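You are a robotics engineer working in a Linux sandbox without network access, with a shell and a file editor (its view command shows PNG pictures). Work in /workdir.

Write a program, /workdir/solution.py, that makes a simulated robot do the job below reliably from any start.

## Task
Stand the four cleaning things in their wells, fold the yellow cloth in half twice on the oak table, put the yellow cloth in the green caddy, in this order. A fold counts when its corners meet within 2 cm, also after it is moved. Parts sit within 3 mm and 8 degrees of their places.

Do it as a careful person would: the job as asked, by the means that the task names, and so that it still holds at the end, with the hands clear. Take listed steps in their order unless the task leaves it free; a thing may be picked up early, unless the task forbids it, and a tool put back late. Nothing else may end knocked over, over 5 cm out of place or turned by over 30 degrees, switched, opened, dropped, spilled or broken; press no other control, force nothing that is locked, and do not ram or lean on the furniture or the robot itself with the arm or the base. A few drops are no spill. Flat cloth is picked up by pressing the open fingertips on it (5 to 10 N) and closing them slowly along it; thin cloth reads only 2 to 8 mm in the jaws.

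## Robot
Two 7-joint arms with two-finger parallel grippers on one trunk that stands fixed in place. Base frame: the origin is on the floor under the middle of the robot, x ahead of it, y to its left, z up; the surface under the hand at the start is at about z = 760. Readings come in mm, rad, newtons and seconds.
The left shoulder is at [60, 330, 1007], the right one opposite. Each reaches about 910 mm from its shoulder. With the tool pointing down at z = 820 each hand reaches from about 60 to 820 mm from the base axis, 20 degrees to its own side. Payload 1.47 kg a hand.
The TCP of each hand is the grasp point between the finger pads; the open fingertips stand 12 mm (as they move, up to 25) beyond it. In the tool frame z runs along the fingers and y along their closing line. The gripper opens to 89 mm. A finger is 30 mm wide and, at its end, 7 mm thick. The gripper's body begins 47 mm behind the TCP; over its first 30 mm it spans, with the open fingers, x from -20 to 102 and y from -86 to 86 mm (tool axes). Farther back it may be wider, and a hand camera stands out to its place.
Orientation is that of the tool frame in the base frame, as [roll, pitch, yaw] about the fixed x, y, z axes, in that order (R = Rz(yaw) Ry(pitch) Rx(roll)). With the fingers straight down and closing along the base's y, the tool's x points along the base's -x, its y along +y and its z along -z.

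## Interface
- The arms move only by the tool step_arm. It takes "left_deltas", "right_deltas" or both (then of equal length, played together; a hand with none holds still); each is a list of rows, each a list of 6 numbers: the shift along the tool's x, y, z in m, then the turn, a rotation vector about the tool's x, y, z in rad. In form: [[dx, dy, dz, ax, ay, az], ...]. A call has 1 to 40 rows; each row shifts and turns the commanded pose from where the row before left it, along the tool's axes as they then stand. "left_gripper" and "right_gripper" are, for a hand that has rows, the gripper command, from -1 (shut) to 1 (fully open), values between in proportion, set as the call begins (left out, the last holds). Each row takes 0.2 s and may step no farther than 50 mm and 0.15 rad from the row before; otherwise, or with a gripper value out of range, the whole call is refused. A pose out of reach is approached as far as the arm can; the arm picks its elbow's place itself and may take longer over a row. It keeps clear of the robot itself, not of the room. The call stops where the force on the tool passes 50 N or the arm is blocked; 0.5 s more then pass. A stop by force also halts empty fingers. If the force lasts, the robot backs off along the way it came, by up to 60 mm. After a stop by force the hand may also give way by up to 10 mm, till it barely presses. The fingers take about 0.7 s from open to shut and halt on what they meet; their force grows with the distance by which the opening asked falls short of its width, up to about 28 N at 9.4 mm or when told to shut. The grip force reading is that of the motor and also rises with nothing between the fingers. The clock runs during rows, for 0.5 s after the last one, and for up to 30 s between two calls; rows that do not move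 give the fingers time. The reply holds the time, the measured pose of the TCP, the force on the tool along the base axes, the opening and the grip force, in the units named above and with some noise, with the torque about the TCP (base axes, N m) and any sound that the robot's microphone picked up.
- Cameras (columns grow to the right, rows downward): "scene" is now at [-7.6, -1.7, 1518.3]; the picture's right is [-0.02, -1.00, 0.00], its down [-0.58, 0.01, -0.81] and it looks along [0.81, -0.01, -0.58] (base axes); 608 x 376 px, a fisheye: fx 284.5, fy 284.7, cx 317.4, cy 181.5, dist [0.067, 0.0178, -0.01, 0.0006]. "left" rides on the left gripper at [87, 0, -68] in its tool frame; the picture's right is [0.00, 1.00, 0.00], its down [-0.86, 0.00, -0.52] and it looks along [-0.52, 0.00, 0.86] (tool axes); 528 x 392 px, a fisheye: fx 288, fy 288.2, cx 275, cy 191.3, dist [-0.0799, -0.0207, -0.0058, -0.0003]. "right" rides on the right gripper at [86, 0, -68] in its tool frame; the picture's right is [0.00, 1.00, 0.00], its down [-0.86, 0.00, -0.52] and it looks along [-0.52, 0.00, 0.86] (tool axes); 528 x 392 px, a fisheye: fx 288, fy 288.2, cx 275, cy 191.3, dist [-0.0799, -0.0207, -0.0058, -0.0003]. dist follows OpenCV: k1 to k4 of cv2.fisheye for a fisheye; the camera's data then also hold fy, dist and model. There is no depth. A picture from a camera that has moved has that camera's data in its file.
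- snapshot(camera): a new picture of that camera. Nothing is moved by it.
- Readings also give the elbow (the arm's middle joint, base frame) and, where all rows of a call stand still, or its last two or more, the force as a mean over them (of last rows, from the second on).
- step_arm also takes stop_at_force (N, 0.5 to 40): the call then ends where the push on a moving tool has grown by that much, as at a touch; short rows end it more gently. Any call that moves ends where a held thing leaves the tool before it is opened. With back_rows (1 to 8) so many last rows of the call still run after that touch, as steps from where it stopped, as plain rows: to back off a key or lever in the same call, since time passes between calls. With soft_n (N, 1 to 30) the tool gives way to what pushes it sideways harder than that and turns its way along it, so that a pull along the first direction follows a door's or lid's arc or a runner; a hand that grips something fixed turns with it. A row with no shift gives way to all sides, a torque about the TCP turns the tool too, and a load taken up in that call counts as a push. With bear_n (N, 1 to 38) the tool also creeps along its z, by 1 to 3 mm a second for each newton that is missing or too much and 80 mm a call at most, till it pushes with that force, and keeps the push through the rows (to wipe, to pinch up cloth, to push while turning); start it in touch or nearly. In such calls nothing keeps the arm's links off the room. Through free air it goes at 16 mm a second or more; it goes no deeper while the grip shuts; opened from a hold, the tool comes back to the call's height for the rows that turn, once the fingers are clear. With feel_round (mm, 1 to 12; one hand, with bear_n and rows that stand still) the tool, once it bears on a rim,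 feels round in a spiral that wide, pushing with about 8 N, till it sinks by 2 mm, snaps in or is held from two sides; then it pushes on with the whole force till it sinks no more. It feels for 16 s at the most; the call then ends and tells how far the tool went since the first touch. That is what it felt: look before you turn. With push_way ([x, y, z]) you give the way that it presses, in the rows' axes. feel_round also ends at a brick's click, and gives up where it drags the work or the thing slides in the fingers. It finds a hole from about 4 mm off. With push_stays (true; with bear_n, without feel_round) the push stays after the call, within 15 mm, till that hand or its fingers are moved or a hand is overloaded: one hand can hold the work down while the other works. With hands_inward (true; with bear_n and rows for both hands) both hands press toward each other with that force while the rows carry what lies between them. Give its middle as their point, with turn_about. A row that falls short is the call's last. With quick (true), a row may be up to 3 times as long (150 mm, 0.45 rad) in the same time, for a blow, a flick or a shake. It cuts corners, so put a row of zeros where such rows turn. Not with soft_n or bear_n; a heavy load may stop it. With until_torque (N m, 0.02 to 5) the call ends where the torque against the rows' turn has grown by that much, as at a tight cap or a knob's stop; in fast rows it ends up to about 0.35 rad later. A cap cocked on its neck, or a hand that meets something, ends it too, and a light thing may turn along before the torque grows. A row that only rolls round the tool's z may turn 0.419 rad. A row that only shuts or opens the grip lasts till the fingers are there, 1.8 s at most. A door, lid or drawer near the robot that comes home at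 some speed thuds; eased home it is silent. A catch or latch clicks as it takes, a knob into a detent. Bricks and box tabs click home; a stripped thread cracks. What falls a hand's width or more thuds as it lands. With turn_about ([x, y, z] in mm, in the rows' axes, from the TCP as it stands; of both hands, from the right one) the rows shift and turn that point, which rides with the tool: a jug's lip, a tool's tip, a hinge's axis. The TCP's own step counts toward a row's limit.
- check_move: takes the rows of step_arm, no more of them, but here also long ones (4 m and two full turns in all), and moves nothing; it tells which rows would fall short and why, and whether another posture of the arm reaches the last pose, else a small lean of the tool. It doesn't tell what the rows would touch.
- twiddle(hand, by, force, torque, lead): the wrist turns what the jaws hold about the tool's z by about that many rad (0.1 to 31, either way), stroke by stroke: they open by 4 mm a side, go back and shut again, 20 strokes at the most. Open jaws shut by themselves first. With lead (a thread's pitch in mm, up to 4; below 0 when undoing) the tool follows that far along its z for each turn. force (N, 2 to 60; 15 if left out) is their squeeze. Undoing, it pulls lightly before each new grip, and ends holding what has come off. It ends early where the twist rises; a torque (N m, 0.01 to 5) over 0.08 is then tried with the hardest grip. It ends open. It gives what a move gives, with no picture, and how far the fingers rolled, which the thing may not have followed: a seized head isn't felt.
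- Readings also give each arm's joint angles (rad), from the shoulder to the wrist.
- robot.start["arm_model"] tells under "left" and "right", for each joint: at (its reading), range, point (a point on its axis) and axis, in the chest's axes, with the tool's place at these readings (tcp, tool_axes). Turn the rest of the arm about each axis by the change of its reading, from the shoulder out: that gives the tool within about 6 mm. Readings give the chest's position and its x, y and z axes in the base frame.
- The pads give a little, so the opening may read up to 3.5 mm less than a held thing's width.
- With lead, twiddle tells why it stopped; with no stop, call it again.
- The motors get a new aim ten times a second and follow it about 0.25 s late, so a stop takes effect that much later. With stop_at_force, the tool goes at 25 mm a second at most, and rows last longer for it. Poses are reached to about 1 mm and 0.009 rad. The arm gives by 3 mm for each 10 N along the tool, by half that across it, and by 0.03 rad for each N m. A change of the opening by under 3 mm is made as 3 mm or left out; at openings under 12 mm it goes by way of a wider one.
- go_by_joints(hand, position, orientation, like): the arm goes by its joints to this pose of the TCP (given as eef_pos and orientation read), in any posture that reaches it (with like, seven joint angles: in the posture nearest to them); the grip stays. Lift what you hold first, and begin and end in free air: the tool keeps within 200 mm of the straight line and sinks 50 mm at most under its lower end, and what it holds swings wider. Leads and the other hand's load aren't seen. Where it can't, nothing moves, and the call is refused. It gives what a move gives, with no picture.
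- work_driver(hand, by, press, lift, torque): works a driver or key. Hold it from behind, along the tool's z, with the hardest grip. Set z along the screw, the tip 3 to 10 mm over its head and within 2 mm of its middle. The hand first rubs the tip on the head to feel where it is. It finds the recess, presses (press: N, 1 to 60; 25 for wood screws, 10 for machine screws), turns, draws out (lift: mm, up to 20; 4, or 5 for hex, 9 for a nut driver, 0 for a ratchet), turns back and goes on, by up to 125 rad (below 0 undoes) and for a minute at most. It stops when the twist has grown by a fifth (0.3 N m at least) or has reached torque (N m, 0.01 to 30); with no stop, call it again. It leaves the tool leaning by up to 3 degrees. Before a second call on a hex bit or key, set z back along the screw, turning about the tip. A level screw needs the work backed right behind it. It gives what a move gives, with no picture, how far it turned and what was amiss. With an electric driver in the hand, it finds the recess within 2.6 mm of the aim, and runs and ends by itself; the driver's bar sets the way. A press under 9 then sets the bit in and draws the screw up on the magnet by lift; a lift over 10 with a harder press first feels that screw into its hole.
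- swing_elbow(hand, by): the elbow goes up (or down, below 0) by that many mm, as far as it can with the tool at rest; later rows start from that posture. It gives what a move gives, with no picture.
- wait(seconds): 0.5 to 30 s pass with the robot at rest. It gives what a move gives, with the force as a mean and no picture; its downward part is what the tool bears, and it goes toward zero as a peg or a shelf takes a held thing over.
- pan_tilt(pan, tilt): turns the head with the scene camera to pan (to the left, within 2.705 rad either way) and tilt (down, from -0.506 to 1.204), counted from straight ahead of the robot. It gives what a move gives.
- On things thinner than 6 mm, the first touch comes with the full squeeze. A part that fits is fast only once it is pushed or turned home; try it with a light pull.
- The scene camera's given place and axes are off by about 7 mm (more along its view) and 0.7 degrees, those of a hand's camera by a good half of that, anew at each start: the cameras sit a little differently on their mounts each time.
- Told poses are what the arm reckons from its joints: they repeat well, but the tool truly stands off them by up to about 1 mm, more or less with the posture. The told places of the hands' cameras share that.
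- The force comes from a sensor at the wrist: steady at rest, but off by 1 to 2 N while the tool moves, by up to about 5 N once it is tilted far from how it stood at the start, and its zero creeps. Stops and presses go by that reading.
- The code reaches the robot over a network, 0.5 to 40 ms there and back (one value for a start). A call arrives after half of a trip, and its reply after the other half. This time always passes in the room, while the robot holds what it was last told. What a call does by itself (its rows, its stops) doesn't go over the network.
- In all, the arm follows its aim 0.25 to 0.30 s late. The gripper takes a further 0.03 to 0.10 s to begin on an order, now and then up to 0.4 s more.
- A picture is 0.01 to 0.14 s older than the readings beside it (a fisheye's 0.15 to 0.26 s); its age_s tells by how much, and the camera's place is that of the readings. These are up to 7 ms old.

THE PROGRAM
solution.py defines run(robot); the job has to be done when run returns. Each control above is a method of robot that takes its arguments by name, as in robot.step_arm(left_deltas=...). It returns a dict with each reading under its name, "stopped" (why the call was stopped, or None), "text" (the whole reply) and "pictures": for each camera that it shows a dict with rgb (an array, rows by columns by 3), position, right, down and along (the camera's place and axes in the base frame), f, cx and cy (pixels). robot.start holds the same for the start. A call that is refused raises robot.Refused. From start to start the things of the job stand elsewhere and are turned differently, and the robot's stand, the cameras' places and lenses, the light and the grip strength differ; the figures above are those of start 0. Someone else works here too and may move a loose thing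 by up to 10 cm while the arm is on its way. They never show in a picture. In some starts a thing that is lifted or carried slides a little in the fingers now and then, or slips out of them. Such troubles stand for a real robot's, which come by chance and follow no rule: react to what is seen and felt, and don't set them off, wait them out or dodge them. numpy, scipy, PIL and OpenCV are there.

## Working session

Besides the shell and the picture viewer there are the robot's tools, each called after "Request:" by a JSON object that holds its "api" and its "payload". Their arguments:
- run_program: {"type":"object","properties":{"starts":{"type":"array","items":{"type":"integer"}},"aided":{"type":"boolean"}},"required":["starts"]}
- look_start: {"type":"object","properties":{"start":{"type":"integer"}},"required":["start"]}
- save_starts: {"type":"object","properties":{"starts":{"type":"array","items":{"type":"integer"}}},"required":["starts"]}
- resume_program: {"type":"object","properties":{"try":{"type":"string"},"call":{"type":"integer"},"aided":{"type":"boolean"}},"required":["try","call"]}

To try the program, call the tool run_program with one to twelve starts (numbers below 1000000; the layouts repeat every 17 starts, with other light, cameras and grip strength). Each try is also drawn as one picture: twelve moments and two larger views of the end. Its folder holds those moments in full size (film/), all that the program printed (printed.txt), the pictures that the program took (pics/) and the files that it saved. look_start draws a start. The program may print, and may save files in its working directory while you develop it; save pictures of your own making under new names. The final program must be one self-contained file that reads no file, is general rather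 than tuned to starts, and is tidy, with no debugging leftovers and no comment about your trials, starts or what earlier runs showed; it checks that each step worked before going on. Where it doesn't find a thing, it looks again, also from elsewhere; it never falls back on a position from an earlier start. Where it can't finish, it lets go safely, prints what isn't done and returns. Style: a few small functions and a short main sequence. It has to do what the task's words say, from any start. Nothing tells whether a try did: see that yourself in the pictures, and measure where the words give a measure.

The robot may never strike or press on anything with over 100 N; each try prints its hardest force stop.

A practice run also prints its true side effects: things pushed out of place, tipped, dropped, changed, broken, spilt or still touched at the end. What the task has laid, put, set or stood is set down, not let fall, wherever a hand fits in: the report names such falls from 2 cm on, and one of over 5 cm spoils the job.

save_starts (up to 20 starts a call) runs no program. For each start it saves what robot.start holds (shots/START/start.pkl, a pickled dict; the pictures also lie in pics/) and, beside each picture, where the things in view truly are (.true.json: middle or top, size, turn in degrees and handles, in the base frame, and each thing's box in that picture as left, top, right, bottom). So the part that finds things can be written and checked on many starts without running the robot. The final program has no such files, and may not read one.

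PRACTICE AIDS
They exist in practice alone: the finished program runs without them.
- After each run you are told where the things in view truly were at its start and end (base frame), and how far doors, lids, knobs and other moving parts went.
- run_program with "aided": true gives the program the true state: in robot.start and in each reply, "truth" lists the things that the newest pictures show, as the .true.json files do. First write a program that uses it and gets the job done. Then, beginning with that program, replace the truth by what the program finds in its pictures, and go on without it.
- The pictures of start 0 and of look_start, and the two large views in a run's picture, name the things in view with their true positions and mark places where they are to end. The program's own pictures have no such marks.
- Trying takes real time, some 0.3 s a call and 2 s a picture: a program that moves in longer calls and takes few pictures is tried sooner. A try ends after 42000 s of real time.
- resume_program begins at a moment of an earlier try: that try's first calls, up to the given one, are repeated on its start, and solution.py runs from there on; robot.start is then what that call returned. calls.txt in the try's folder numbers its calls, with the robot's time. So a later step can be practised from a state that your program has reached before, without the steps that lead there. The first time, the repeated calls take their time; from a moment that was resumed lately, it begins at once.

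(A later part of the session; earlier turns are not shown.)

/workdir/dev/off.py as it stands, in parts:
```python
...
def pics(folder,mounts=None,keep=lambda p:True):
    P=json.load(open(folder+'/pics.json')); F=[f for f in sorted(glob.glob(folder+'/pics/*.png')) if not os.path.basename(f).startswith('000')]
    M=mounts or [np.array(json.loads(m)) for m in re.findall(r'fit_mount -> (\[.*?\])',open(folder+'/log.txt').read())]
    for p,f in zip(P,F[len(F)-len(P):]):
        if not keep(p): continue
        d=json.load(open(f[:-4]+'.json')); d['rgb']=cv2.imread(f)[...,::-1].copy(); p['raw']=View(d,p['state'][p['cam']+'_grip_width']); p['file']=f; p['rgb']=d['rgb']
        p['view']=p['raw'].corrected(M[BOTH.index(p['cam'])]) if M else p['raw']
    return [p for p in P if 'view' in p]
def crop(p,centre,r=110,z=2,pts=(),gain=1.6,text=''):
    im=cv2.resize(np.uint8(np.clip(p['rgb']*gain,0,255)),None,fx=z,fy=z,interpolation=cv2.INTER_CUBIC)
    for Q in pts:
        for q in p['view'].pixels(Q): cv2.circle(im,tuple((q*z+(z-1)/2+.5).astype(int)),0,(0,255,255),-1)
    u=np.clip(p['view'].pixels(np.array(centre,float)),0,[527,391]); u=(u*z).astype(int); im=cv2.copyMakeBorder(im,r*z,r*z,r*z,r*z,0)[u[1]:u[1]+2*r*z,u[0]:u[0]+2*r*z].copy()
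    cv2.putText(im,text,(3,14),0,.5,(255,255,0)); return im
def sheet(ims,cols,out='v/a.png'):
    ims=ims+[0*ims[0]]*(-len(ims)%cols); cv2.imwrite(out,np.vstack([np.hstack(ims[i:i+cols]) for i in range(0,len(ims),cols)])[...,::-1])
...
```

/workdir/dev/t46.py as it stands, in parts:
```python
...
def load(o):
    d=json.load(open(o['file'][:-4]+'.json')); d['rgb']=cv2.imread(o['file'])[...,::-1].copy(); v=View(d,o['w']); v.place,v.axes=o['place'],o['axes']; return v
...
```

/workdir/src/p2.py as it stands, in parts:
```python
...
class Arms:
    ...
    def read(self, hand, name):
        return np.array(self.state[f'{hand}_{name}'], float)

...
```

```bash
cd /workdir && cat src/p2.py src/p4.py; cat dev/shim.py dev/m4.py dev/res.py dev/mkres.py
```

```text
# ---------------------------------------------------------------- moving

def pose(point, yaw, lean=(0, 0)):
    return np.array([*point, yaw, *lean], float)


ACROSS = -1.5 * pi  # the yaw that closes along x with the camera on the right
PARKED = {LEFT: (pose((470, 130, 1000), ACROSS), [-.4, .2, .9, 1.8, -.1, 1.3, -1]),
          RIGHT: (pose((540, -560, 1000), -pi), [.3, .4, -.9, 1.6, .3, 1.3, -.6])}


def tool_axes(q):
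    leaning = Rotation.from_rotvec([q[5], -q[4], 0]) * Rotation.from_rotvec([0, 0, q[3]])
    return leaning.as_matrix() @ np.diag([-1., 1, -1])


def pose_of(point, axes, near):
    """The pose with these tool axes, its yaw within half a turn of `near`."""
    lean = axes[:2, 2] / (norm(axes[:2, 2]) + 1e-12) * np.arccos(np.clip(-axes[2, 2], -1, 1))
    return pose(point, wrap(-angle(tool_axes(pose(point, 0, lean)).T @ axes[:, 0]), near - pi), lean)


def raised(q, by):
    return q + [0, 0, by, 0, 0, 0]


def azimuth(hand, point):
    return angle(point[:2] - SHOULDER[hand][:2])


def stretch_of(hand, q):
    """How far the wrist is from the shoulder; the arm allows 645 mm."""
    z = tool_axes(q)[:, 2]
    wrist = q[:3] - 247 * z - SHOULDER[hand]
    return np.hypot(wrist @ z, norm(wrist - (wrist @ z) * z) - 76)


def reaching(hand, point, yaw, lean=(0, 0), part=(0, 0, 0), limit=625):
    """The pose that brings a part of the tool to a point, leaning outward if the arm needs it."""
    for extra in np.arange(0, 1, .02):
        q = pose(point, yaw, lean + extra * heading(azimuth(hand, point)))
        q[:3] -= tool_axes(q) @ part
        if stretch_of(hand, q) < limit:
            break
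    return q


class Arms:
    """The robot with its newest readings. A goal is a dict of poses by hand."""

    def __init__(self, robot):
        self.robot, self.state = robot, robot.start
        self.mounts = {hand: np.zeros(6) for hand in BOTH}

    def read(self, hand, name):
        return np.array(self.state[f'{hand}_{name}'], float)

    def pose(self, hand):
        point = self.read(hand, 'eef_pos')
        roll = self.read(hand, 'joint angles')[6] * (1 if hand == LEFT else -1)
        axes = Rotation.from_euler('xyz', self.read(hand, 'orientation')).as_matrix()
        return pose_of(point, axes, azimuth(hand, point) + roll - pi)

    def step(self, rows, opening=None, **options):
        """Plays rows, given by hand, and returns why they were stopped, or None."""
        for hand in rows:
            options[hand + '_deltas'] = np.array(rows[hand], float).tolist()
            if opening is not None:
                options[hand + '_gripper'] = float(np.clip(opening / 44.4 - 1, -1, 1))
        self.state = self.robot.step_arm(**options)
        return self.state['stopped']

    def stay(self, hands, count=1, **options):
        return self.step({hand: np.zeros((count, 6)) for hand in hands}, **options)

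    def attempt(self, *goals, stride=45, **options):
        """Moves straight from goal to goal and returns why that was stopped, or None."""
        hands = list(goals[0])
        way = [np.array([self.pose(hand) for hand in hands])]
        for goal in goals:
            change = np.array([goal[hand] for hand in hands]) - way[-1]
            count = max(1, *norm(change[:, :3], axis=1) / stride, *norm(change[:, 3:], axis=1) / .125)
            way += list(np.linspace(way[-1], way[-1] + change, int(np.ceil(count)) + 1)[1:])
        rows = np.array([[[*tool_axes(a).T @ (b - a)[:3] / 1000,
                           *Rotation.from_matrix(tool_axes(a).T @ tool_axes(b)).as_rotvec()]
                          for a, b in zip(before, after)] for before, after in zip(way, way[1:])])
        for first in range(0, len(rows), 40):
            if self.step(dict(zip(hands, rows[first:first + 40].swapaxes(0, 1))), **options):
                break
        return self.state['stopped']

    def move(self, *goals, **options):
        """Moves through the goals and makes sure of the last one."""
        for way in (goals, goals[-1:]):
            stopped = self.attempt(*way, **options)
            if stopped and 'left the tool' in stopped:
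                stopped = self.attempt(*way, **options)
            if stopped:
                raise Failed(f'the arm was stopped ({stopped})')
            short = max(norm((self.pose(hand) - q)[:3]) for hand, q in goals[-1].items())
            if short < 12:
                return
        raise Failed('a place is out of reach')

    def lift(self, hands, by, **options):
        poses = {hand: raised(self.pose(hand), by) for hand in hands}
        self.move({hand: reaching(hand, q[:3], q[3], q[4:], limit=642) for hand, q in poses.items()}, **options)

    def park(self, hand):
        """Takes a hand aside and gives its arm a posture that is far from the joints' ends."""
        q, joints = PARKED[hand]
        orientation = Rotation.from_matrix(tool_axes(q)).as_euler('xyz').tolist()
        with contextlib.suppress(Failed):
            self.move({hand: q})
        with contextlib.suppress(self.robot.Refused):
            self.state = self.robot.go_by_joints(hand=hand, position=q[:3].tolist(), orientation=orientation, like=joints)

    def look(self, hand):
        self.robot.wait(seconds=.5)
        picture = self.robot.snapshot(camera=hand)['pictures'][hand]
        return View(picture, self.read(hand, 'grip_width')).corrected(self.mounts[hand])


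def viewpoint(hand, xy, z, yaw):
    """The pose whose camera looks nearly straight down from this place."""
    return reaching(hand, at_height(xy, z), yaw, -.4 * heading(yaw), CAMERA)


def survey(arms):
    """Looks over the table from four sides with each hand and calibrates the cameras on that."""
    views = {hand: [] for hand in BOTH}
    arms.lift(BOTH, 60, opening=0)
    for x, y, yaw in ((540, 260, -.5), (590, 230, -pi / 2), (620, 320, -pi), (590, 370, -1.45 * pi)):
        arms.move({LEFT: viewpoint(LEFT, (x, y), 1150, yaw), RIGHT: viewpoint(RIGHT, (x, y - 600), 1150, yaw)})
        for hand in BOTH:
            views[hand].append(arms.look(hand))
    for hand in BOTH:
        arms.mounts[hand] = fit_mount(views[hand], (640, SHOULDER[hand][1] * .9))
    return [view.corrected(arms.mounts[hand]) for hand in BOTH for view in views[hand]]


# ---------------------------------------------------------------- seeing the cloth

SIDE = 292  # of the cloth
WAY = {LEFT: 1, RIGHT: -1}  # the way round an outline from each hand's far corner toward the robot
Box = namedtuple('Box', 'middle yaw size')


def outline_in(view, centre, half=280, z=TABLE + 2):
    """The outline of the cloth within a square, counterclockwise, or None."""
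    xy = grid(centre, half)
    mask = cv2.morphologyEx(np.uint8(view.map('yellow', xy, z) > .5), cv2.MORPH_OPEN, np.ones((5, 5)))
    contours = cv2.findContours(mask, cv2.RETR_EXTERNAL, cv2.CHAIN_APPROX_NONE)[0]
    contours = [c for c in contours if cv2.contourArea(c) > 10 * half]
    if not contours:
        return None
    columns, rows = max(contours, key=cv2.contourArea)[:, 0].T
    return xy[rows, columns]


def middle_of(outline):
    moments = cv2.moments(np.float32(outline))
    return np.array([moments['m10'], moments['m01']]) / moments['m00']


def outermost(outline, direction):
    return outline[(outline @ heading(direction)).argmax()]


def box_of(outline):
    """The rectangle around an outline; its yaw is that of the side nearest to x."""
    middle, _, degrees = cv2.minAreaRect(np.float32(outline))
    yaw = wrap(np.radians(degrees), -pi / 4, pi / 2)
    return Box(np.array(middle), yaw, np.ptp(turned(outline, -yaw), axis=0))


def outline_from(outline, corner, way, length):
    """The piece of an outline that leaves a corner this way round."""
    run = outline[(norm(outline - corner, axis=1).argmin() + way * np.arange(90)) % len(outline)]
    return run[norm(run - corner, axis=1) < length]


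def side_from(outline, corner, way):
    """A corner set onto the side that leaves it this way round, and that side's direction."""
    run = outline_from(outline, corner, way, 66)[8:]
    along = np.linalg.svd(run - run.mean(0))[2][0]
    along *= np.sign(along @ (run.mean(0) - corner))
    return run.mean(0) + along * (along @ (corner - run.mean(0))), along


def left_corner(outline, way):
    """The near (way -1) or far (way 1) corner of the folded cloth's left side, set onto that side."""
    corner = outermost(outline, (2 - way) * pi / 4)
    return np.array([corner[0], np.median(outline_from(outline, corner, way, 45)[:, 1])])


def near_corners(view, outline):
    """The flat cloth's near corners by hand, each set onto its hem, and the direction away from that hem."""
    corners = {hand: outermost(outline, WAY[hand] * .75 * pi) for hand in BOTH}
    leftward = unit(corners[LEFT] - corners[RIGHT])
    onward, steps = turned(leftward, -pi / 2), np.arange(-7, 7, .25)
    yellowness = cv2.GaussianBlur(view.rgb @ [-.5, 1, -.6], (0, 0), 1)
    for hand in BOTH:
        hem = corners[hand] - np.outer(np.arange(5, 22), WAY[hand] * leftward)
        across = view.sample(yellowness, at_height(hem + steps[:, None, None] * onward, TABLE + 2)).mean(1)
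        corners[hand] = corners[hand] + steps[np.gradient(across).argmax()] * onward
    return corners, turned(unit(corners[LEFT] - corners[RIGHT]), -pi / 2)


def bend_of(outline, corner, way, length):
    """How far the piece of outline that leaves a corner strays from straight, and its direction before it bends."""
    run = outline_from(outline, corner, way, length) - corner
    aside = abs(run @ turned(unit(run[-1]), pi / 2))
    return aside.max(), unit(run[max(aside.argmax(), 14)])


def is_pleated(view, outline, corner, way):
    """Tells by the bends of the hem and the side, and by the shadows, whether a pleat lies next to a corner."""
    start, along = side_from(outline, corner, way)
    xy = start + turned(np.mgrid[10:60, 5:25].T * [1, way], angle(along))
    shade = cv2.GaussianBlur(np.log(view.sample(view.rgb[..., :2].sum(2) + 4, at_height(xy, TABLE + 2))), (0, 0), 2)
    return np.ptp(shade) > .46 or max(bend_of(outline, corner, -way, 44)[0], bend_of(outline, corner, way, 54)[0]) > 6.5


def has_flap(view, outline):
    """Tells by the shadows within the folded cloth's outline whether a part of it lies turned over."""
    xy = grid(middle_of(outline), 80)
    shade = np.log(cv2.GaussianBlur(view.sample(view.rgb.sum(2), at_height(xy, TABLE + 8)), (0, 0), 1.5) + 1)
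    within = cv2.erode(np.uint8(view.map('yellow', xy, TABLE + 2) > .5), np.ones((41, 41)), borderValue=0)
    return np.sum(np.hypot(*np.gradient(shade)) * within > .042) > 300


def heap_corners(outline):
    """The corners at the two ends of the heap's open hem, by the hand that is to take them."""
    middle = middle_of(outline)
    right = outermost(outline, angle(outermost(outline, -2.1) - middle) - .4)
    return {LEFT: outermost(outline, angle(right - middle) + 2.6), RIGHT: right}


def front_edge(views):
    """The x of the table's front edge."""
    xy = grid((450, -230), 220)
    wood = sum(view.map('wood', xy, TABLE) for view in views)
    seen = sum(view.sample(view.clear, at_height(xy, TABLE)) for view in views)
    return xy[(np.median(wood / (seen + .1), axis=1) > .5).argmax(), 0, 0] - .5


def bare_strips(views, edge):
    """The values of y at which the table holds nothing but the cloth, as far in as the cloth needs."""
    xy = grid((edge + 150, -280), 440, 2)[152:290]
    bare = np.max([view.map('wood yellow orange', xy, TABLE) for view in views], 0)
    return xy[0, cv2.medianBlur(bare, 5).min(0) > .4, 1]


# ======== development shim
import time, traceback, json, pickle, warnings
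warnings.simplefilter('ignore')
_LOG = open('log.txt', 'w'); _T = {}; _S = {'calls': 0, 'pics': [], 't0': time.time(), 'stack': []}
def _r(x):
    if isinstance(x, (np.ndarray, float, np.floating)): return np.round(x, 2 if np.max(np.abs(x), initial=0) < 10 else 1).tolist()
    if isinstance(x, Item): return x.name
    if isinstance(x, (tuple, list)): return [_r(y) for y in x]
    if isinstance(x, dict): return {_r(k): _r(v) for k, v in x.items()}
    return x if isinstance(x, (str, int, bool, type(None))) else '.'
def log(*a): print(*[_r(x) for x in a], file=_LOG, flush=True)
class _Spy:
    def __init__(s, r): s.r = r; s.start = r.start; s.Refused = r.Refused; s.note(r.start)
    def note(s, rep):
        for x in rep.get('truth') or []: _T[x['name'] + ('T' if 'top' in x else '')] = x
        if 'left_eef_pos' in rep: _S['s'] = rep
    def __getattr__(s, n):
        def f(**k):
            rep = getattr(s.r, n)(**k); s.note(rep); _S['calls'] += 1
            if n == 'snapshot':
                _S['pics'].append(dict(call=_S['calls'], cam=k['camera'], where=[f.name for f in traceback.extract_stack()[:-1] if 'solution' in f.filename and f.name not in ('g', 'run', 'look')],
                    state={a: b for a, b in _S['s'].items() if a.startswith(('left_', 'right_'))}, truth={a: b for a, b in _T.items() if a in _KEEP}))
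                json.dump(_S['pics'], open('pics.json', 'w'))
            elif rep.get('stopped') or 'feel_round' in k:
                log('   ! call', _S['calls'], [a for a in k if not a.endswith(('deltas', 'gripper'))], (rep.get("stopped") or "")[:110].replace("the force on the tool changed by as much as was asked; the commanded pose now li","touch"), *_hands([h for h in BOTH if h + '_deltas' in k]), rep['text'][:260] if 'feel_round' in k else '')
            return rep
        return f
_KEEP = [i.name for i in ITEMS] + ['green caddy', 'yellow cloth']
def _hands(hs=BOTH):
    s = _S['s']; return [f"{h[0]}{np.round(s[h+'_eef_pos'],1).tolist()} F{s[h+'_contact_force']} w{s[h+'_grip_width']}" for h in hs]
def _truth(name, a):
    it = [x for x in a if isinstance(x, Item)]
    if it and it[0].name in _T:
        t = _T[it[0].name]; return ['T', t['centre'], t.get('tilt')]
    if 'caddy' in name and 'green caddy' in _T: return ['T', _T['green caddy']['centre'][:2], round(np.radians(_T['green caddy']['yaw']) % (2 * pi), 3)]
    c = _T.get('yellow cloth')
    if c and name in _CLOTH:
        o = np.array(c['own_corners']); return ['T', o.astype(int).tolist(), 'gaps', [round(float(norm(o[i] - o[j]))) for i, j in ((0, 3), (1, 2), (0, 1), (2, 3))], 'max', round(float(norm(o[:, None] - o, axis=2).max())), c['lies_open']]
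    return []
_CLOTH = ()
def _watch(*names):
    for name in names:
        def make(f, name):
            def g(*a, **k):
                try: r = f(*a, **k)
                except Exception as e:
                    log('XX', name, repr(e)[:160], 'line', [t.lineno for t in traceback.extract_tb(e.__traceback__) if t.name != 'g'], *_hands(), *_truth(name, a), 'c', _S['calls']); raise
                log(name, *[x for x in a if isinstance(x, (Item, str))], '->', r, *_truth(name, a), 'c', _S['calls'], 't', _S['s']['t']); return r
            return g
        if name in globals(): globals()[name] = make(globals()[name], name)
def _main(robot, body):
    try: body(_Spy(robot))
    except Exception: log('EXC', [l.strip() for l in traceback.format_exc().splitlines() if 'line' in l or l[0] != ' '][-4:])
    log('END t', _S['s']['t'], 'wall', round(time.time() - _S['t0']))
_mv=Arms.move
def _move(self,*g,**o):
    try: return _mv(self,*g,**o)
    except Failed as e:
        if 'reach' in str(e):
            log('   SHORT',g[-1],{h:self.pose(h) for h in g[-1]},[self.state[h+'_joint angles'] for h in g[-1]],self.state['text'][:200])
            st=self.step; self.step=lambda rows,**k:log('   CHECK',self.robot.check_move(**{h+'_deltas':rows[h].tolist() for h in rows})['text'][:900])
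            self.attempt(g[-1]); self.step=st
        raise
Arms.move=_move
_CLOTH=('overlook','fetch_heap','take_corner','pinch','spread','fold_once','square_up','scoop','fold_again','put_in_caddy','draw_taut','slide','pinch_middles','smooth_flap','flatten','draw_out')
_watch('fit_mount','pick_item','insert_item','in_well','stand_items','fetch_heap','is_pleated','pinch','pinch_middles','spread','fold_once','square_up','scoop','fold_again','put_in_caddy','draw_taut','slide','cloth_lane','check_fold','let_go','has_flap','smooth_flap','flatten','draw_out')
STEPS=tuple((n,globals().get(f.__name__,f)) for n,f in STEPS)
if globals().get('_NOITEMS'): STEPS=STEPS[:1]+STEPS[2:]
_r0=_r
def _r(x):
    if isinstance(x,np.ndarray) and x.size>12: return '.'
    if isinstance(x,np.bool_): return bool(x)
    return _r0(x)
_tr=_truth
def _truth(n,a):
    t=_tr('overlook',a) if n=='put_in_caddy' else _tr(n,a)
    return t+(['w',_S['s']['left_grip_width'],_S['s']['right_grip_width']] if n in('pinch','scoop','draw_taut') else [])
_p=pinch
def pinch(arms,places,*w):
    o0=np.array(_T['yellow cloth']['own_corners'])[:,:2]
    r=_p(arms,places,*w)
    if len(places)==2:
        o=np.array(_T['yellow cloth']['own_corners'])[:,:2]; L=[]
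        for h,i in((LEFT,0),(RIGHT,1)):
            q=arms.pose(h); e=heading(q[3]+pi/2); e*=np.sign(e[0]); L+=[(tips_of(q)[:2]-o[i])@e]
        log('   legs',L,'aim',[(tips_of(places[h])[:2]-o0[i])@-heading(places[h][3]+pi/2) for i,h in enumerate(BOTH)],'act',[(tips_of(arms.pose(h))[:2]-o0[i])@-heading(places[h][3]+pi/2) for i,h in enumerate(BOTH)])
    return r
_st=Arms.stay
def _stay(self,hands,count=1,**o):
    r=_st(self,hands,count,**o)
    if o=={'opening':0}: log('   shut',self.read(LEFT,'grip_width'),self.read(LEFT,'gripper_force'))
    return r
Arms.stay=_stay
_fc=Bench.follow_caddy
def _follow(self,*a):
    r=_fc(self,*a); t=_T.get('green caddy')
    if t and (r or self.view is not None): log('   follow',r,self.caddy.middle-t['centre'][:2],wrap(self.caddy.yaw-np.radians(t['yaw'])))
    return r
Bench.follow_caddy=_follow
_run=run
def _body(robot):
    _run(robot); log('FINAL',*_tr('overlook',[]),_tr('caddy',[]))
def run(robot): _main(robot,_body)
_mv2=Arms.move
def _move2(self,*g,**o):
    r=_mv2(self,*g,**o)
    if any(f.name=='lay_in_tray' for f in traceback.extract_stack()):
        log('   lay',_T['green caddy']['centre'][:2],_T['green caddy']['yaw'],self.read(LEFT,'contact_force'))
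        if o.get('stride')==18: self.look(LEFT)
    return r
Arms.move=_move2
_RES={322.7: {'mounts': [[0.86, -0.85, 0.02, 0.24, 0.83, -0.37], [-0.02, -1.1, 4.46, 0.37, 0.51, 1.38]], 'lane': -206.0, 'edge': 434.5, 'caddy': ([556.0, 246.0], -1.5184364492350666), 'cloth': [551.0, -144.0]}, 352.3: {'mounts': [[-0.08, 4.5, 0.14, 0.16, 1.69, -0.57], [0.21, 4.29, -0.82, 1.35, 0.96, 1.67]], 'lane': -206.0, 'edge': 335.5, 'caddy': ([455.0, 160.0], -1.5707963267948966), 'cloth': [493.0, -145.0]}, 333.9: {'mounts': [[-1.5, -0.34, 4.51, -1.69, -0.53, 0.28], [0.81, -3.33, 2.64, 1.02, 0.72, -0.99]], 'lane': -289.5, 'edge': 385.5, 'caddy': ([547.0, 8.0], -1.5533430342749532), 'cloth': [512.0, -223.0]}, 353.7: {'mounts': [[-1.21, 1.19, -6.67, -3.09, -1.15, -1.54], [4.44, 1.15, 0.9, -0.77, 1.78, 2.42]], 'lane': -249.4, 'edge': 434.5, 'caddy': ([597.0, 51.0], -1.6406094968746698), 'cloth': [522.0, -186.0]}, 353.4: {'mounts': [[1.6, -1.67, -4.88, -0.84, -0.42, 0.44], [-0.78, -0.71, 7.68, -0.42, -1.35, 0.47]], 'lane': -206.0, 'edge': 384.5, 'caddy': ([533.0, 248.0], -3.001966313430247), 'cloth': [507.0, -144.0]}, 401.1: {'mounts': [[1.31, 2.86, -1.39, 1.64, -0.62, -1.01], [-1.31, 1.24, 1.24, -1.84, -0.48, -2.02]], 'lane': -225.9, 'edge': 433.5, 'caddy': ([592.0, 85.0], -1.7802358370342162), 'cloth': [535.0, -165.0]}, 198.8: {'mounts': [[0.43, 3.41, -4.07, 3.27, 0.46, 1.27], [3.35, 0.07, 6.48, 1.91, 0.74, -0.13]], 'lane': -206.0, 'edge': 384.5, 'caddy': ([532.0, 247.0], -3.001966313430247), 'cloth': [543.0, -143.0]}, 320.1: {'mounts': [[8.28, 0.22, -7.63, -1.5, 0.57, -1.52], [-0.8, -1.35, -3.74, 0.15, -1.93, 2.33]], 'lane': -219.1, 'edge': 434.5, 'caddy': ([561.0, 137.0], 1.2915436464758039), 'cloth': [533.0, -152.0]}}
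def _bench(robot):
    r=_RES[min(_RES,key=lambda t:abs(t-robot.start['t']))]; b=Bench(Arms(robot)); b.arms.mounts=dict(zip(BOTH,map(np.array,r['mounts'])))
    b.lane,b.edge,b.cloth,b.caddy=r['lane'],r['edge'],np.array(r['cloth']),Caddy(np.array(r['caddy'][0]),r['caddy'][1]); b.bare=np.arange(-700,100,2.)
    log('fit_mount ->',r['mounts'][0]); log('fit_mount ->',r['mounts'][1]); log('cloth_lane ->',b.lane); return b
import sys,re,json,glob
# table of bench states for resumes, keyed by robot time
T={}
for a in sys.argv[1:]:
    d,c=a.split(':'); L=open(f'runs/{d}/log.txt').read()
    t=float([l.split()[1] for l in open(f'runs/{d}/calls.txt') if l.split()[0]==c][0])
    M=[json.loads(m) for m in re.findall(r'fit_mount -> (\[.*?\])',L)]; lane=float(re.search(r'cloth_lane -> (\S+)',L)[1])
    exec(open('dev/off.py').read()); P=pics('runs/'+d); V=[p['view'] for p in P[:8]]
    tr=[p for p in P if p['call']<=int(c)+4][-1]['truth']; cd=tr['green caddy']
    T[t]=dict(mounts=M,lane=lane,edge=float(front_edge(V)),caddy=(cd['centre'][:2],float(np.radians(cd['yaw']))),cloth=tr['yellow cloth']['centre'][:2])
open('dev/res.py','w').write(f'''_RES={T!r}
def _bench(robot):
    r=_RES[min(_RES,key=lambda t:abs(t-robot.start['t']))]; b=Bench(Arms(robot)); b.arms.mounts=dict(zip(BOTH,map(np.array,r['mounts'])))
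    b.lane,b.edge,b.cloth,b.caddy=r['lane'],r['edge'],np.array(r['cloth']),Caddy(np.array(r['caddy'][0]),r['caddy'][1]); b.bare=np.arange(-700,100,2.)
    log('fit_mount ->',r['mounts'][0]); log('fit_mount ->',r['mounts'][1]); log('cloth_lane ->',b.lane); return b
''')
print(T)
```

```bash
cd /workdir && cut -c1-210 runs/066_start144/log.txt | head -60; echo ----; grep -v "lay \|follow" runs/066_start154/log.txt | cut -c1-230 | sed -n 20,80p; grep -n "" runs/057_start112/calls.txt | sed -n 178,192p | cut -c1-150
```

```text
fit_mount -> [4.81, 2.08, 2.78, -0.42, -0.29, -2.09] c 21 t 22.6
fit_mount -> [1.6, 3.71, 4.79, 0.2, 0.58, -0.26] c 21 t 22.6
   shut 17.9 23.2
pick_item lens brush -> [0, '.'] T [734.0, 322.0, 962.0] 0 c 34 t 54.1
   ! call 41 ['stop_at_force'] stopped in row 17 (left hand): the force on the tool changed by as much as was asked; the commanded pose now l l[558.3, 188.6, 818.3] F[-0.3, 0.5, 1.1] w17.9 
insert_item lens brush -> True T [557.0, 189.0, 809.0] 0 c 43 t 71.4
in_well lens brush -> True T [557.0, 189.0, 809.0] 0 c 46 t 73.8
   shut 23.9 22.6
pick_item swab tube -> [0, '.'] T [537.0, 497.0, 964.0] 0 c 55 t 88.1
   ! call 62 ['stop_at_force'] stopped in row 17 (left hand): the force on the tool changed by as much as was asked; the commanded pose now l l[600.1, 190.5, 826.1] F[-0.1, 0.2, 0.8] w23.9 
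insert_item swab tube -> True T [597.0, 191.0, 808.0] 0 c 64 t 103.7
in_well swab tube -> True T [597.0, 191.0, 808.0] 0 c 67 t 106.1
   shut 29.7 23.0
pick_item alcohol bottle -> [0, '.'] T [722.0, 452.0, 967.0] 1 c 76 t 119.3
   ! call 83 ['stop_at_force'] stopped in row 17 (left hand): the force on the tool changed by as much as was asked; the commanded pose now l l[644.8, 194.1, 816.7] F[0.2, 0.6, 0.4] w29.7 
insert_item alcohol bottle -> True T [645.0, 194.0, 809.0] 0 c 85 t 134.3
in_well alcohol bottle -> True T [645.0, 194.0, 809.0] 0 c 88 t 136.8
   shut 34.5 22.4
pick_item screen spray -> [0, '.'] T [624.0, 377.0, 969.0] 13 c 97 t 150.1
   ! call 104 ['stop_at_force'] stopped in row 6 (left hand): touch l[709.2, 200.4, 872.7] F[-0.3, 0.1, 0.2] w34.5 
   ! call 112 ['stop_at_force'] stopped in row 6 (left hand): touch l[710.3, 200.3, 874.5] F[-0.1, 0.5, -0.1] w34.5 
   ! call 120 ['stop_at_force'] stopped in row 6 (left hand): touch l[711.9, 200.1, 875.1] F[0.4, 0.2, 0.2] w34.5 
   ! call 128 ['stop_at_force'] stopped in row 5 (left hand): touch l[710.1, 201.4, 876.9] F[0.0, 0.1, 0.3] w34.5 
   ! call 136 ['stop_at_force'] stopped in row 6 (left hand): touch l[710.1, 198.8, 879.2] F[0.3, 0.3, 0.3] w34.5 
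   ! call 144 ['stop_at_force'] stopped in row 5 (left hand): touch l[709.9, 197.2, 881.7] F[0.2, 0.2, 0.2] w34.5 
   ! call 152 ['stop_at_force'] stopped in row 7 (left hand): touch l[709.2, 199.4, 883.9] F[0.4, 0.2, -0.2] w34.5 
   ! call 160 ['stop_at_force'] stopped in row 6 (left hand): touch l[708.3, 200.3, 883.5] F[0.4, 0.1, -0.1] w34.5 
   ! call 168 ['stop_at_force'] stopped in row 6 (left hand): touch l[712.6, 198.4, 887.0] F[0.2, 0.2, 0.3] w34.5 
   ! call 170 [] stopped in row 5 (left hand): the held thing left the tool; the commanded pose is now the measured one l[635.0, 379.1, 1012.7] F[0.3, 0.5, 0.1] w0.0 
XX insert_item Failed('the screen spray does not go into its well') line [739] l[635.1, 379.0, 1012.7] F[0.5, 0.4, 0.2] w0.0 r[540.2, -559.8, 999.8] F[-0.1, 0.8, -0.3] w0.0 T [707.0, 415.0, 778.0] 90 c 171
XX stand_items Failed('the screen spray does not go into its well') line [761, 750, 739] l[635.1, 379.0, 1012.7] F[0.5, 0.4, 0.2] w0.0 r[540.2, -559.8, 999.8] F[-0.1, 0.8, -0.3] w0.0 c 171
let_go -> None c 173 t 253.3
FINAL T [[696, -92, 765], [648, -161, 761], [686, -289, 767], [781, -112, 761]] gaps [87, 134, 84, 201] max 201 0.25 ['T', [640.0, 100.0], 4.78]
END t 253.3 wall 389
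----
   ! call 104 ['stop_at_force'] stopped in row 17 (left hand): the force on the tool changed by as much as was asked; the commanded pose now l l[608.8, 25.0, 816.2] F[0.1, 0.1, -0.2] w18.0 
insert_item lens brush -> True T [609.0, 25.0, 809.0] 0 c 106 t 155.9
in_well lens brush -> True T [609.0, 25.0, 809.0] 0 c 109 t 158.7
stand_items -> None c 111 t 164.1
cloth_lane -> -220.1 c 111 t 164.1
slide -> None T [[520, -129, 764], [495, -198, 761], [560, -333, 761], [628, -102, 761]] gaps [111, 150, 73, 241] max 241 0.32 c 122 t 178.3
fetch_heap -> . T [[520, -129, 764], [495, -198, 761], [560, -333, 761], [628, -102, 761]] gaps [111, 150, 73, 241] max 241 0.32 c 128 t 183.1
is_pleated -> False c 128 t 183.1
is_pleated -> False c 128 t 183.1
is_pleated -> False c 128 t 183.1
is_pleated -> False c 128 t 183.1
pinch -> True T [[523, -129, 764], [495, -198, 761], [559, -334, 761], [612, -104, 761]] gaps [92, 150, 75, 236] max 236 0.31 w 2.4 0.0 c 138 t 199.8
pinch -> True T [[525, -131, 765], [494, -197, 761], [549, -318, 761], [604, -114, 769]] gaps [81, 133, 73, 211] max 211 0.31 w 2.4 2.4 c 147 t 210.4
draw_taut -> 281.5 T [[514, -84, 793], [480, -333, 800], [500, -364, 1031], [502, -73, 1029]] gaps [237, 234, 251, 291] max 368 0.09 w 2.4 2.4 c 155 t 218.6
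spread -> None T [[422, -66, 761], [423, -358, 762], [657, -360, 761], [716, -79, 761]] gaps [294, 234, 292, 287] max 405 0.94 c 163 t 232.6
pinch -> False T [[450, -70, 761], [455, -363, 762], [651, -366, 761], [686, -75, 761]] gaps [236, 196, 293, 293] max 369 0.78 w 3.9 2.7 c 172 t 251.1
   legs [116.8, 113.2] aim [145.2, 146.2] act [144.7, 145.2]
pinch_middles -> False T [[450, -70, 761], [455, -363, 762], [651, -366, 761], [686, -75, 761]] gaps [236, 196, 293, 293] max 369 0.78 c 172 t 251.1
flatten -> None T [[423, -68, 761], [422, -357, 762], [684, -363, 761], [718, -76, 761]] gaps [295, 262, 289, 289] max 408 0.97 c 194 t 280.0
pinch -> True T [[451, -69, 761], [459, -360, 762], [683, -369, 761], [686, -73, 762]] gaps [235, 224, 291, 296] max 379 0.81 w 3.9 3.3 c 203 t 297.6
   legs [118.2, 109.4] aim [146.5, 147.3] act [146.2, 146.4]
pinch_middles -> False T [[451, -69, 761], [460, -360, 762], [683, -369, 761], [686, -73, 762]] gaps [235, 223, 291, 296] max 379 0.81 c 207 t 299.6
flatten -> None T [[420, -67, 761], [422, -357, 762], [712, -364, 761], [715, -72, 761]] gaps [295, 290, 290, 292] max 417 0.99 c 226 t 326.6
pinch -> True T [[447, -68, 761], [458, -361, 762], [684, -366, 761], [684, -70, 762]] gaps [237, 226, 293, 296] max 381 0.79 w 3.9 3.6 c 235 t 344.8
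   legs [118.7, 110.7] aim [145.6, 147.1] act [145.8, 146.6]
pinch_middles -> True T [[447, -68, 761], [458, -361, 762], [684, -366, 761], [684, -70, 762]] gaps [237, 226, 293, 296] max 381 0.79 c 239 t 346.9
draw_taut -> 274.5 T [[602, -72, 800], [580, -357, 809], [605, -369, 805], [608, -77, 803]] gaps [8, 28, 286, 292] max 297 0.1 w 3.9 3.3 c 244 t 353.6
fold_once -> None T [[597, -76, 763], [565, -356, 761], [593, -374, 761], [599, -79, 764]] gaps [4, 33, 282, 295] max 298 0.48 c 250 t 363.1
check_fold -> [[529.0, -223.6], 0.0, [141.0, 305.0]] c 253 t 367.3
slide -> None T [[413, -86, 758], [694, -122, 761], [712, -95, 761], [416, -84, 763]] gaps [6, 32, 283, 296] max 299 0.48 c 257 t 376.3
square_up -> [415.0, -85.1] T [[413, -86, 758], [694, -122, 761], [712, -95, 761], [416, -84, 763]] gaps [6, 32, 283, 296] max 299 0.48 c 260 t 380.4
   shut 2.7 28.6
scoop -> [439.0, -137.1, 26.0] T [[416, -91, 772], [694, -122, 761], [712, -95, 761], [419, -86, 774]] gaps [6, 32, 280, 293] max 296 0.46 w 2.7 0.0 c 266 t 395.1
has_flap -> False c 277 t 413.0
smooth_flap -> None T [[608, -92, 770], [594, -112, 761], [609, -84, 761], [609, -89, 763]] gaps [8, 32, 26, 5] max 32 0.25 c 277 t 413.0
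fold_again -> None T [[608, -92, 770], [594, -112, 761], [609, -84, 761], [609, -89, 763]] gaps [8, 32, 26, 5] max 32 0.25 c 277 t 413.0
check_fold -> [[536.2, -155.7], 0.03, [153.5, 151.5]] c 280 t 414.8
   ! call 284 [] stopped in row 2 (right hand): the held thing left the tool; the commanded pose is now the measured one r[482.8, -155.5, 845.1] F[0.4, -0.2, -1.2] w75.9 
slide -> None T [[424, -82, 771], [446, -95, 761], [421, -81, 753], [423, -80, 764]] gaps [7, 30, 27, 11] max 30 0.25 c 285 t 424.7
square_up -> [420.2, -78.1] T [[424, -82, 771], [446, -95, 761], [421, -81, 753], [423, -80, 764]] gaps [7, 30, 27, 11] max 30 0.25 c 288 t 429.0
   shut 3.9 27.8
slide -> None T [[452, -82, 771], [474, -95, 761], [446, -79, 761], [451, -79, 763]] gaps [9, 32, 27, 5] max 32 0.25 c 303 t 460.1
slide -> None T [[416, -83, 770], [439, -96, 761], [415, -81, 753], [416, -80, 763]] gaps [8, 29, 28, 10] max 29 0.25 c 311 t 472.6
square_up -> [414.5, -79.5] T [[416, -83, 770], [439, -96, 761], [415, -81, 753], [416, -80, 763]] gaps [8, 29, 28, 10] max 29 0.25 c 314 t 476.9
   shut 4.5 27.4
scoop -> [439.0, -131.5, 26.5] T [[429, -84, 797], [440, -97, 764], [416, -88, 769], [427, -81, 793]] gaps [5, 26, 37, 27] max 37 0.24 w 4.5 0.0 c 320 t 487.8
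check_fold -> [[563.4, 164.1], -0.27, [144.5, 160.5]] c 333 t 515.3
put_in_caddy -> None T [[484, 116, 767], [510, 121, 780], [479, 117, 771], [484, 114, 769]] gaps [3, 33, 29, 6] max 33 0.24 c 333 t 515.3
FINAL T [[484, 116, 767], [510, 121, 780], [479, 117, 771], [484, 114, 769]] gaps [3, 33, 29, 6] max 33 0.24 ['T', [561.0, 137.0], 1.29]
END t 515.3 wall 1192
178:178 281.7 s wait
179:179 281.7 s snapshot
180:180 283.7 s step_arm
181:181 285.3 s step_arm
182:182 286.1 s step_arm
183:183 286.9 s step_arm
184:184 287.6 s step_arm
185:185 288.4 s step_arm
186:186 289.6 s step_arm
187:187 292.4 s step_arm
188:188 293.4 s step_arm
189:189 294.5 s step_arm
190:190 296.5 s step_arm
191:191 297.2 s go_by_joints
192:192 300.4 s step_arm
```

```bash
cd /workdir && cat dev/tray.py dev/tr2.py dev/off.py dev/offs.py; grep -E "put_in|scoop|FINAL|fold_again|fold_once" runs/066_start151/log.txt | cut -c1-200; python - <<'E'
import json
P=json.load(open('runs/066_start151/pics.json'))
for p in P[-4:]: print(p['call'],p['where'][-2:],p['truth']['yellow cloth']['own_corners'])
E
ls runs/066_start151/pics | tail -8
```

```text
exec(open('/workdir/dev/off.py').read())
ims=[]
for d in sorted(sum((glob.glob(f'runs/{int(r):03d}_start*') for r in sys.argv[1:]),[])):
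    k=lambda p:'put_in_caddy' in p['where'] and ('look_at_caddy' in p['where'] or 'lay_in_tray' in p['where'])
    try: P=pics(d,keep=k)
    except Exception: continue
    if not P: continue
    p=P[-1]; c=p['truth']['green caddy']; y=np.radians(c['yaw']); cd=Caddy(np.array(c['centre'][:2]),y)
    xy=cd.point(29)+turned(grid((0,0),110,1.1),y)
    im=p['view'].sample(p['view'].rgb,at_height(xy,772)); im=np.uint8(np.clip(im*(190/np.percentile(im[...,0],85)),0,255))
    cv2.putText(im,f"{d[5:8]} {d.split('start')[1]} y{c['yaw']:.0f} n{len(P)-2} {p['truth']['yellow cloth']['lies_open']}",(3,14),0,.42,(255,255,255)); ims.append(im)
sheet(ims,7)
exec(open('/workdir/dev/off.py').read())
ims=[]; D=sorted(sum((glob.glob(f'runs/{int(r):03d}_start*') for r in sys.argv[2:]),[]))
for d in D:
    P=pics(d,keep=lambda p:'lay_in_tray' in p['where'] or 'look_at_caddy' in p['where']); row=[]
    L=open(d+'/log.txt').read(); print(d[5:],re.findall(r'shut ([\d.]+)',L),re.findall(r'(?:FINAL|XX).*',L)[:1])
    if not P: continue
    for p in P[:2]:
        im=p['rgb'][:,70:462]; im=np.uint8(np.clip(im*(190/np.percentile(im[...,0],85)),0,255)); row.append(cv2.resize(im,(220,220),interpolation=cv2.INTER_AREA))
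    p=P[-1]; c=p['truth']['green caddy']; y=np.radians(c['yaw']); cd=Caddy(np.array(c['centre'][:2]),y)
    xy=cd.point(29)+turned(grid((0,0),109.5,1),y)
    im=p['view'].sample(p['view'].rgb,at_height(xy,772)); row.append(np.uint8(np.clip(im*(190/np.percentile(im[...,0],85)),0,255)))
    cv2.putText(row[0],f"{d[5:8]} {d.split('start')[1]} n{len(P)-2}",(3,14),0,.45,(255,255,255)); ims.append(np.hstack(row))
sheet(ims,int(sys.argv[1]))
import sys,glob,json,re,os; sys.path.insert(0,'/workdir')
exec(''.join(open(f).read() for f in sorted(glob.glob('/workdir/src/p?.py'))))
R=lambda x:None if x is None else np.round(x,1).tolist()
def pics(folder,mounts=None,keep=lambda p:True):
    P=json.load(open(folder+'/pics.json')); F=[f for f in sorted(glob.glob(folder+'/pics/*.png')) if not os.path.basename(f).startswith('000')]
    M=mounts or [np.array(json.loads(m)) for m in re.findall(r'fit_mount -> (\[.*?\])',open(folder+'/log.txt').read())]
    for p,f in zip(P,F[len(F)-len(P):]):
        if not keep(p): continue
        d=json.load(open(f[:-4]+'.json')); d['rgb']=cv2.imread(f)[...,::-1].copy(); p['raw']=View(d,p['state'][p['cam']+'_grip_width']); p['file']=f; p['rgb']=d['rgb']
        p['view']=p['raw'].corrected(M[BOTH.index(p['cam'])]) if M else p['raw']
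    return [p for p in P if 'view' in p]
def crop(p,centre,r=110,z=2,pts=(),gain=1.6,text=''):
    im=cv2.resize(np.uint8(np.clip(p['rgb']*gain,0,255)),None,fx=z,fy=z,interpolation=cv2.INTER_CUBIC)
    for Q in pts:
        for q in p['view'].pixels(Q): cv2.circle(im,tuple((q*z+(z-1)/2+.5).astype(int)),0,(0,255,255),-1)
    u=np.clip(p['view'].pixels(np.array(centre,float)),0,[527,391]); u=(u*z).astype(int); im=cv2.copyMakeBorder(im,r*z,r*z,r*z,r*z,0)[u[1]:u[1]+2*r*z,u[0]:u[0]+2*r*z].copy()
    cv2.putText(im,text,(3,14),0,.5,(255,255,0)); return im
def sheet(ims,cols,out='v/a.png'):
    ims=ims+[0*ims[0]]*(-len(ims)%cols); cv2.imwrite(out,np.vstack([np.hstack(ims[i:i+cols]) for i in range(0,len(ims),cols)])[...,::-1])
def nearest_item(p):
    q=np.array(p['state']['left_eef_pos']); return min(ITEMS,key=lambda i:norm(np.array(p['truth'][i.name]['centre'])[:2]-q[:2]))
def later(d): return [p for p in pics(d) if 'survey' not in p['where']]
import sys,glob,re,json,numpy as np
# offs.py runs: signed corner offsets. frame of fold 2: (along strip=x, across=y); layers from the bottom: 1,2,3,0
def rot(v,a): return v@np.array([[np.cos(a),np.sin(a)],[-np.sin(a),np.cos(a)]])
f=lambda v:'%4.0f%4.0f'%tuple(v)
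print('start legs(L,R)    w       | f1: 3-0    2-1  | fold2 rel 1: 2 / 3 / 0   | stack edge rel 1 (same frame) w | final rel 1  max')
for r in sys.argv[1:]:
  for d in sorted(glob.glob(f'runs/{int(r):03d}_start*')):
    L=open(d+'/log.txt').read(); 
    def T(rx,k=-1):
        m=re.findall(rx+r'.*? T (\[\[.*?\]\])',L); return np.array(json.loads(m[k]),float) if m else None
    legs=re.findall(r'legs (\[.*?\])',L); w=re.findall(r'pinch -> .*? w (\S+) (\S+) c.*\n   legs',L)
    P=json.load(open(d+'/pics.json'))
    def at(rx,k):
        Q=[p for p in P if re.search(rx,' '.join(p['where']))]; return np.array(Q[k]['truth']['yellow cloth']['own_corners'],float) if Q else None
    s=f"{d.split('start')[1]:>3} {len(legs)}x{legs[-1] if legs else '':14} {' '.join(w[-1]) if w else '':8}|"
    o=at('fold_again turn_to_edge',0)
    if o is not None: s+=f"{f((o[3]-o[0])[:2])} {f((o[2]-o[1])[:2])}|"
    for o,a in ((at('put_in_caddy turn_to_edge',0),0),(at('put_in_caddy scoop square_up',-1),-np.pi/2)):
        if o is not None: s+=' '.join(f(rot((o[i]-o[1])[:2],a)) for i in (2,3,0))+'|'
    s+=' '.join(re.findall(r'shut (\S+)',L.split('fold_again ->')[-1])) if 'fold_again ->' in L else ''
    if 'put_in_caddy ->' in L:
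        o=T('FINAL'); c=np.array(P[-1]['truth']['yellow cloth']['centre']); a=np.arctan2(*(o.mean(0)-c)[1::-1]); yaw=np.radians(P[-1]['truth']['green caddy']['yaw'])
        a=yaw+np.round((a-np.pi/4-yaw)/(np.pi/2))*np.pi/2
        s+='|'+' '.join(f(rot((o[i]-o[1])[:2],-a)) for i in (2,3,0))+' max %.0f'%np.linalg.norm(o[:,None]-o,axis=2).max()
    print(s)
fold_once -> None T [[595, -102, 761], [590, -394, 761], [595, -400, 762], [596, -108, 764]] gaps [7, 8, 292, 292] max 298 0.48 c 186 t 281.7
scoop -> [437.0, -175.9, 29.0] T [[409, -133, 771], [700, -135, 761], [705, -129, 761], [415, -128, 773]] gaps [8, 8, 291, 290] max 296 0.47 w 2.8 0.0 c 202 t 311.7
fold_again -> None T [[593, -132, 767], [587, -129, 761], [592, -122, 763], [592, -131, 764]] gaps [3, 9, 9, 9] max 11 0.24 c 213 t 330.1
scoop -> [437.0, -168.0, 24.5] T [[426, -120, 796], [416, -126, 772], [410, -123, 772], [425, -118, 791]] gaps [5, 7, 27, 25] max 29 0.24 w 4.4 0.0 c 259 t 406.9
put_in_caddy -> None T [[511, -62, 767], [514, -49, 786], [502, -56, 768], [507, -58, 767]] gaps [6, 23, 23, 5] max 23 0.24 c 272 t 435.3
FINAL T [[511, -62, 767], [514, -49, 786], [502, -56, 768], [507, -58, 767]] gaps [6, 23, 23, 5] max 23 0.24 ['T', [572.0, 46.0], 4.76]
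253 ['square_up', 'overlook'] [[415.0, -117.0, 766.0], [416.0, -122.0, 753.0], [411.0, -117.0, 752.0], [416.0, -116.0, 762.0]]
263 ['put_in_caddy', 'lay_in_tray'] [[469.0, -70.0, 1061.0], [443.0, -72.0, 1064.0], [448.0, -66.0, 1071.0], [462.0, -67.0, 1063.0]]
267 ['lay_in_tray', '_move2'] [[514.0, -55.0, 786.0], [538.0, -43.0, 800.0], [528.0, -53.0, 805.0], [516.0, -54.0, 790.0]]
272 ['look_at_caddy', 'look_down'] [[511.0, -62.0, 767.0], [514.0, -49.0, 786.0], [502.0, -56.0, 768.0], [507.0, -58.0, 767.0]]
290_right.json
290_right.png
301_left.json
301_left.png
306_left.json
306_left.png
311_left.json
311_left.png
```

```bash
cd /workdir && python - <<'E'
exec(open('dev/off.py').read())
ims=[]
for s in (151,153,141):
    P=pics(f'runs/066_start{s}',keep=lambda p:'put_in_caddy' in p['where'] and ('_move2' in p['where'] or 'look_at_caddy' in p['where']))
    for p in P[-2:]:
        o=np.array(p['truth']['yellow cloth']['own_corners'])
        im=crop(p,o.mean(0),r=70,z=3,pts=[o],gain=1.5,text=f'{s}'); ims.append(im)
sheet(ims[0::2]+ims[1::2],3)
E
```

```text
(no output)
```

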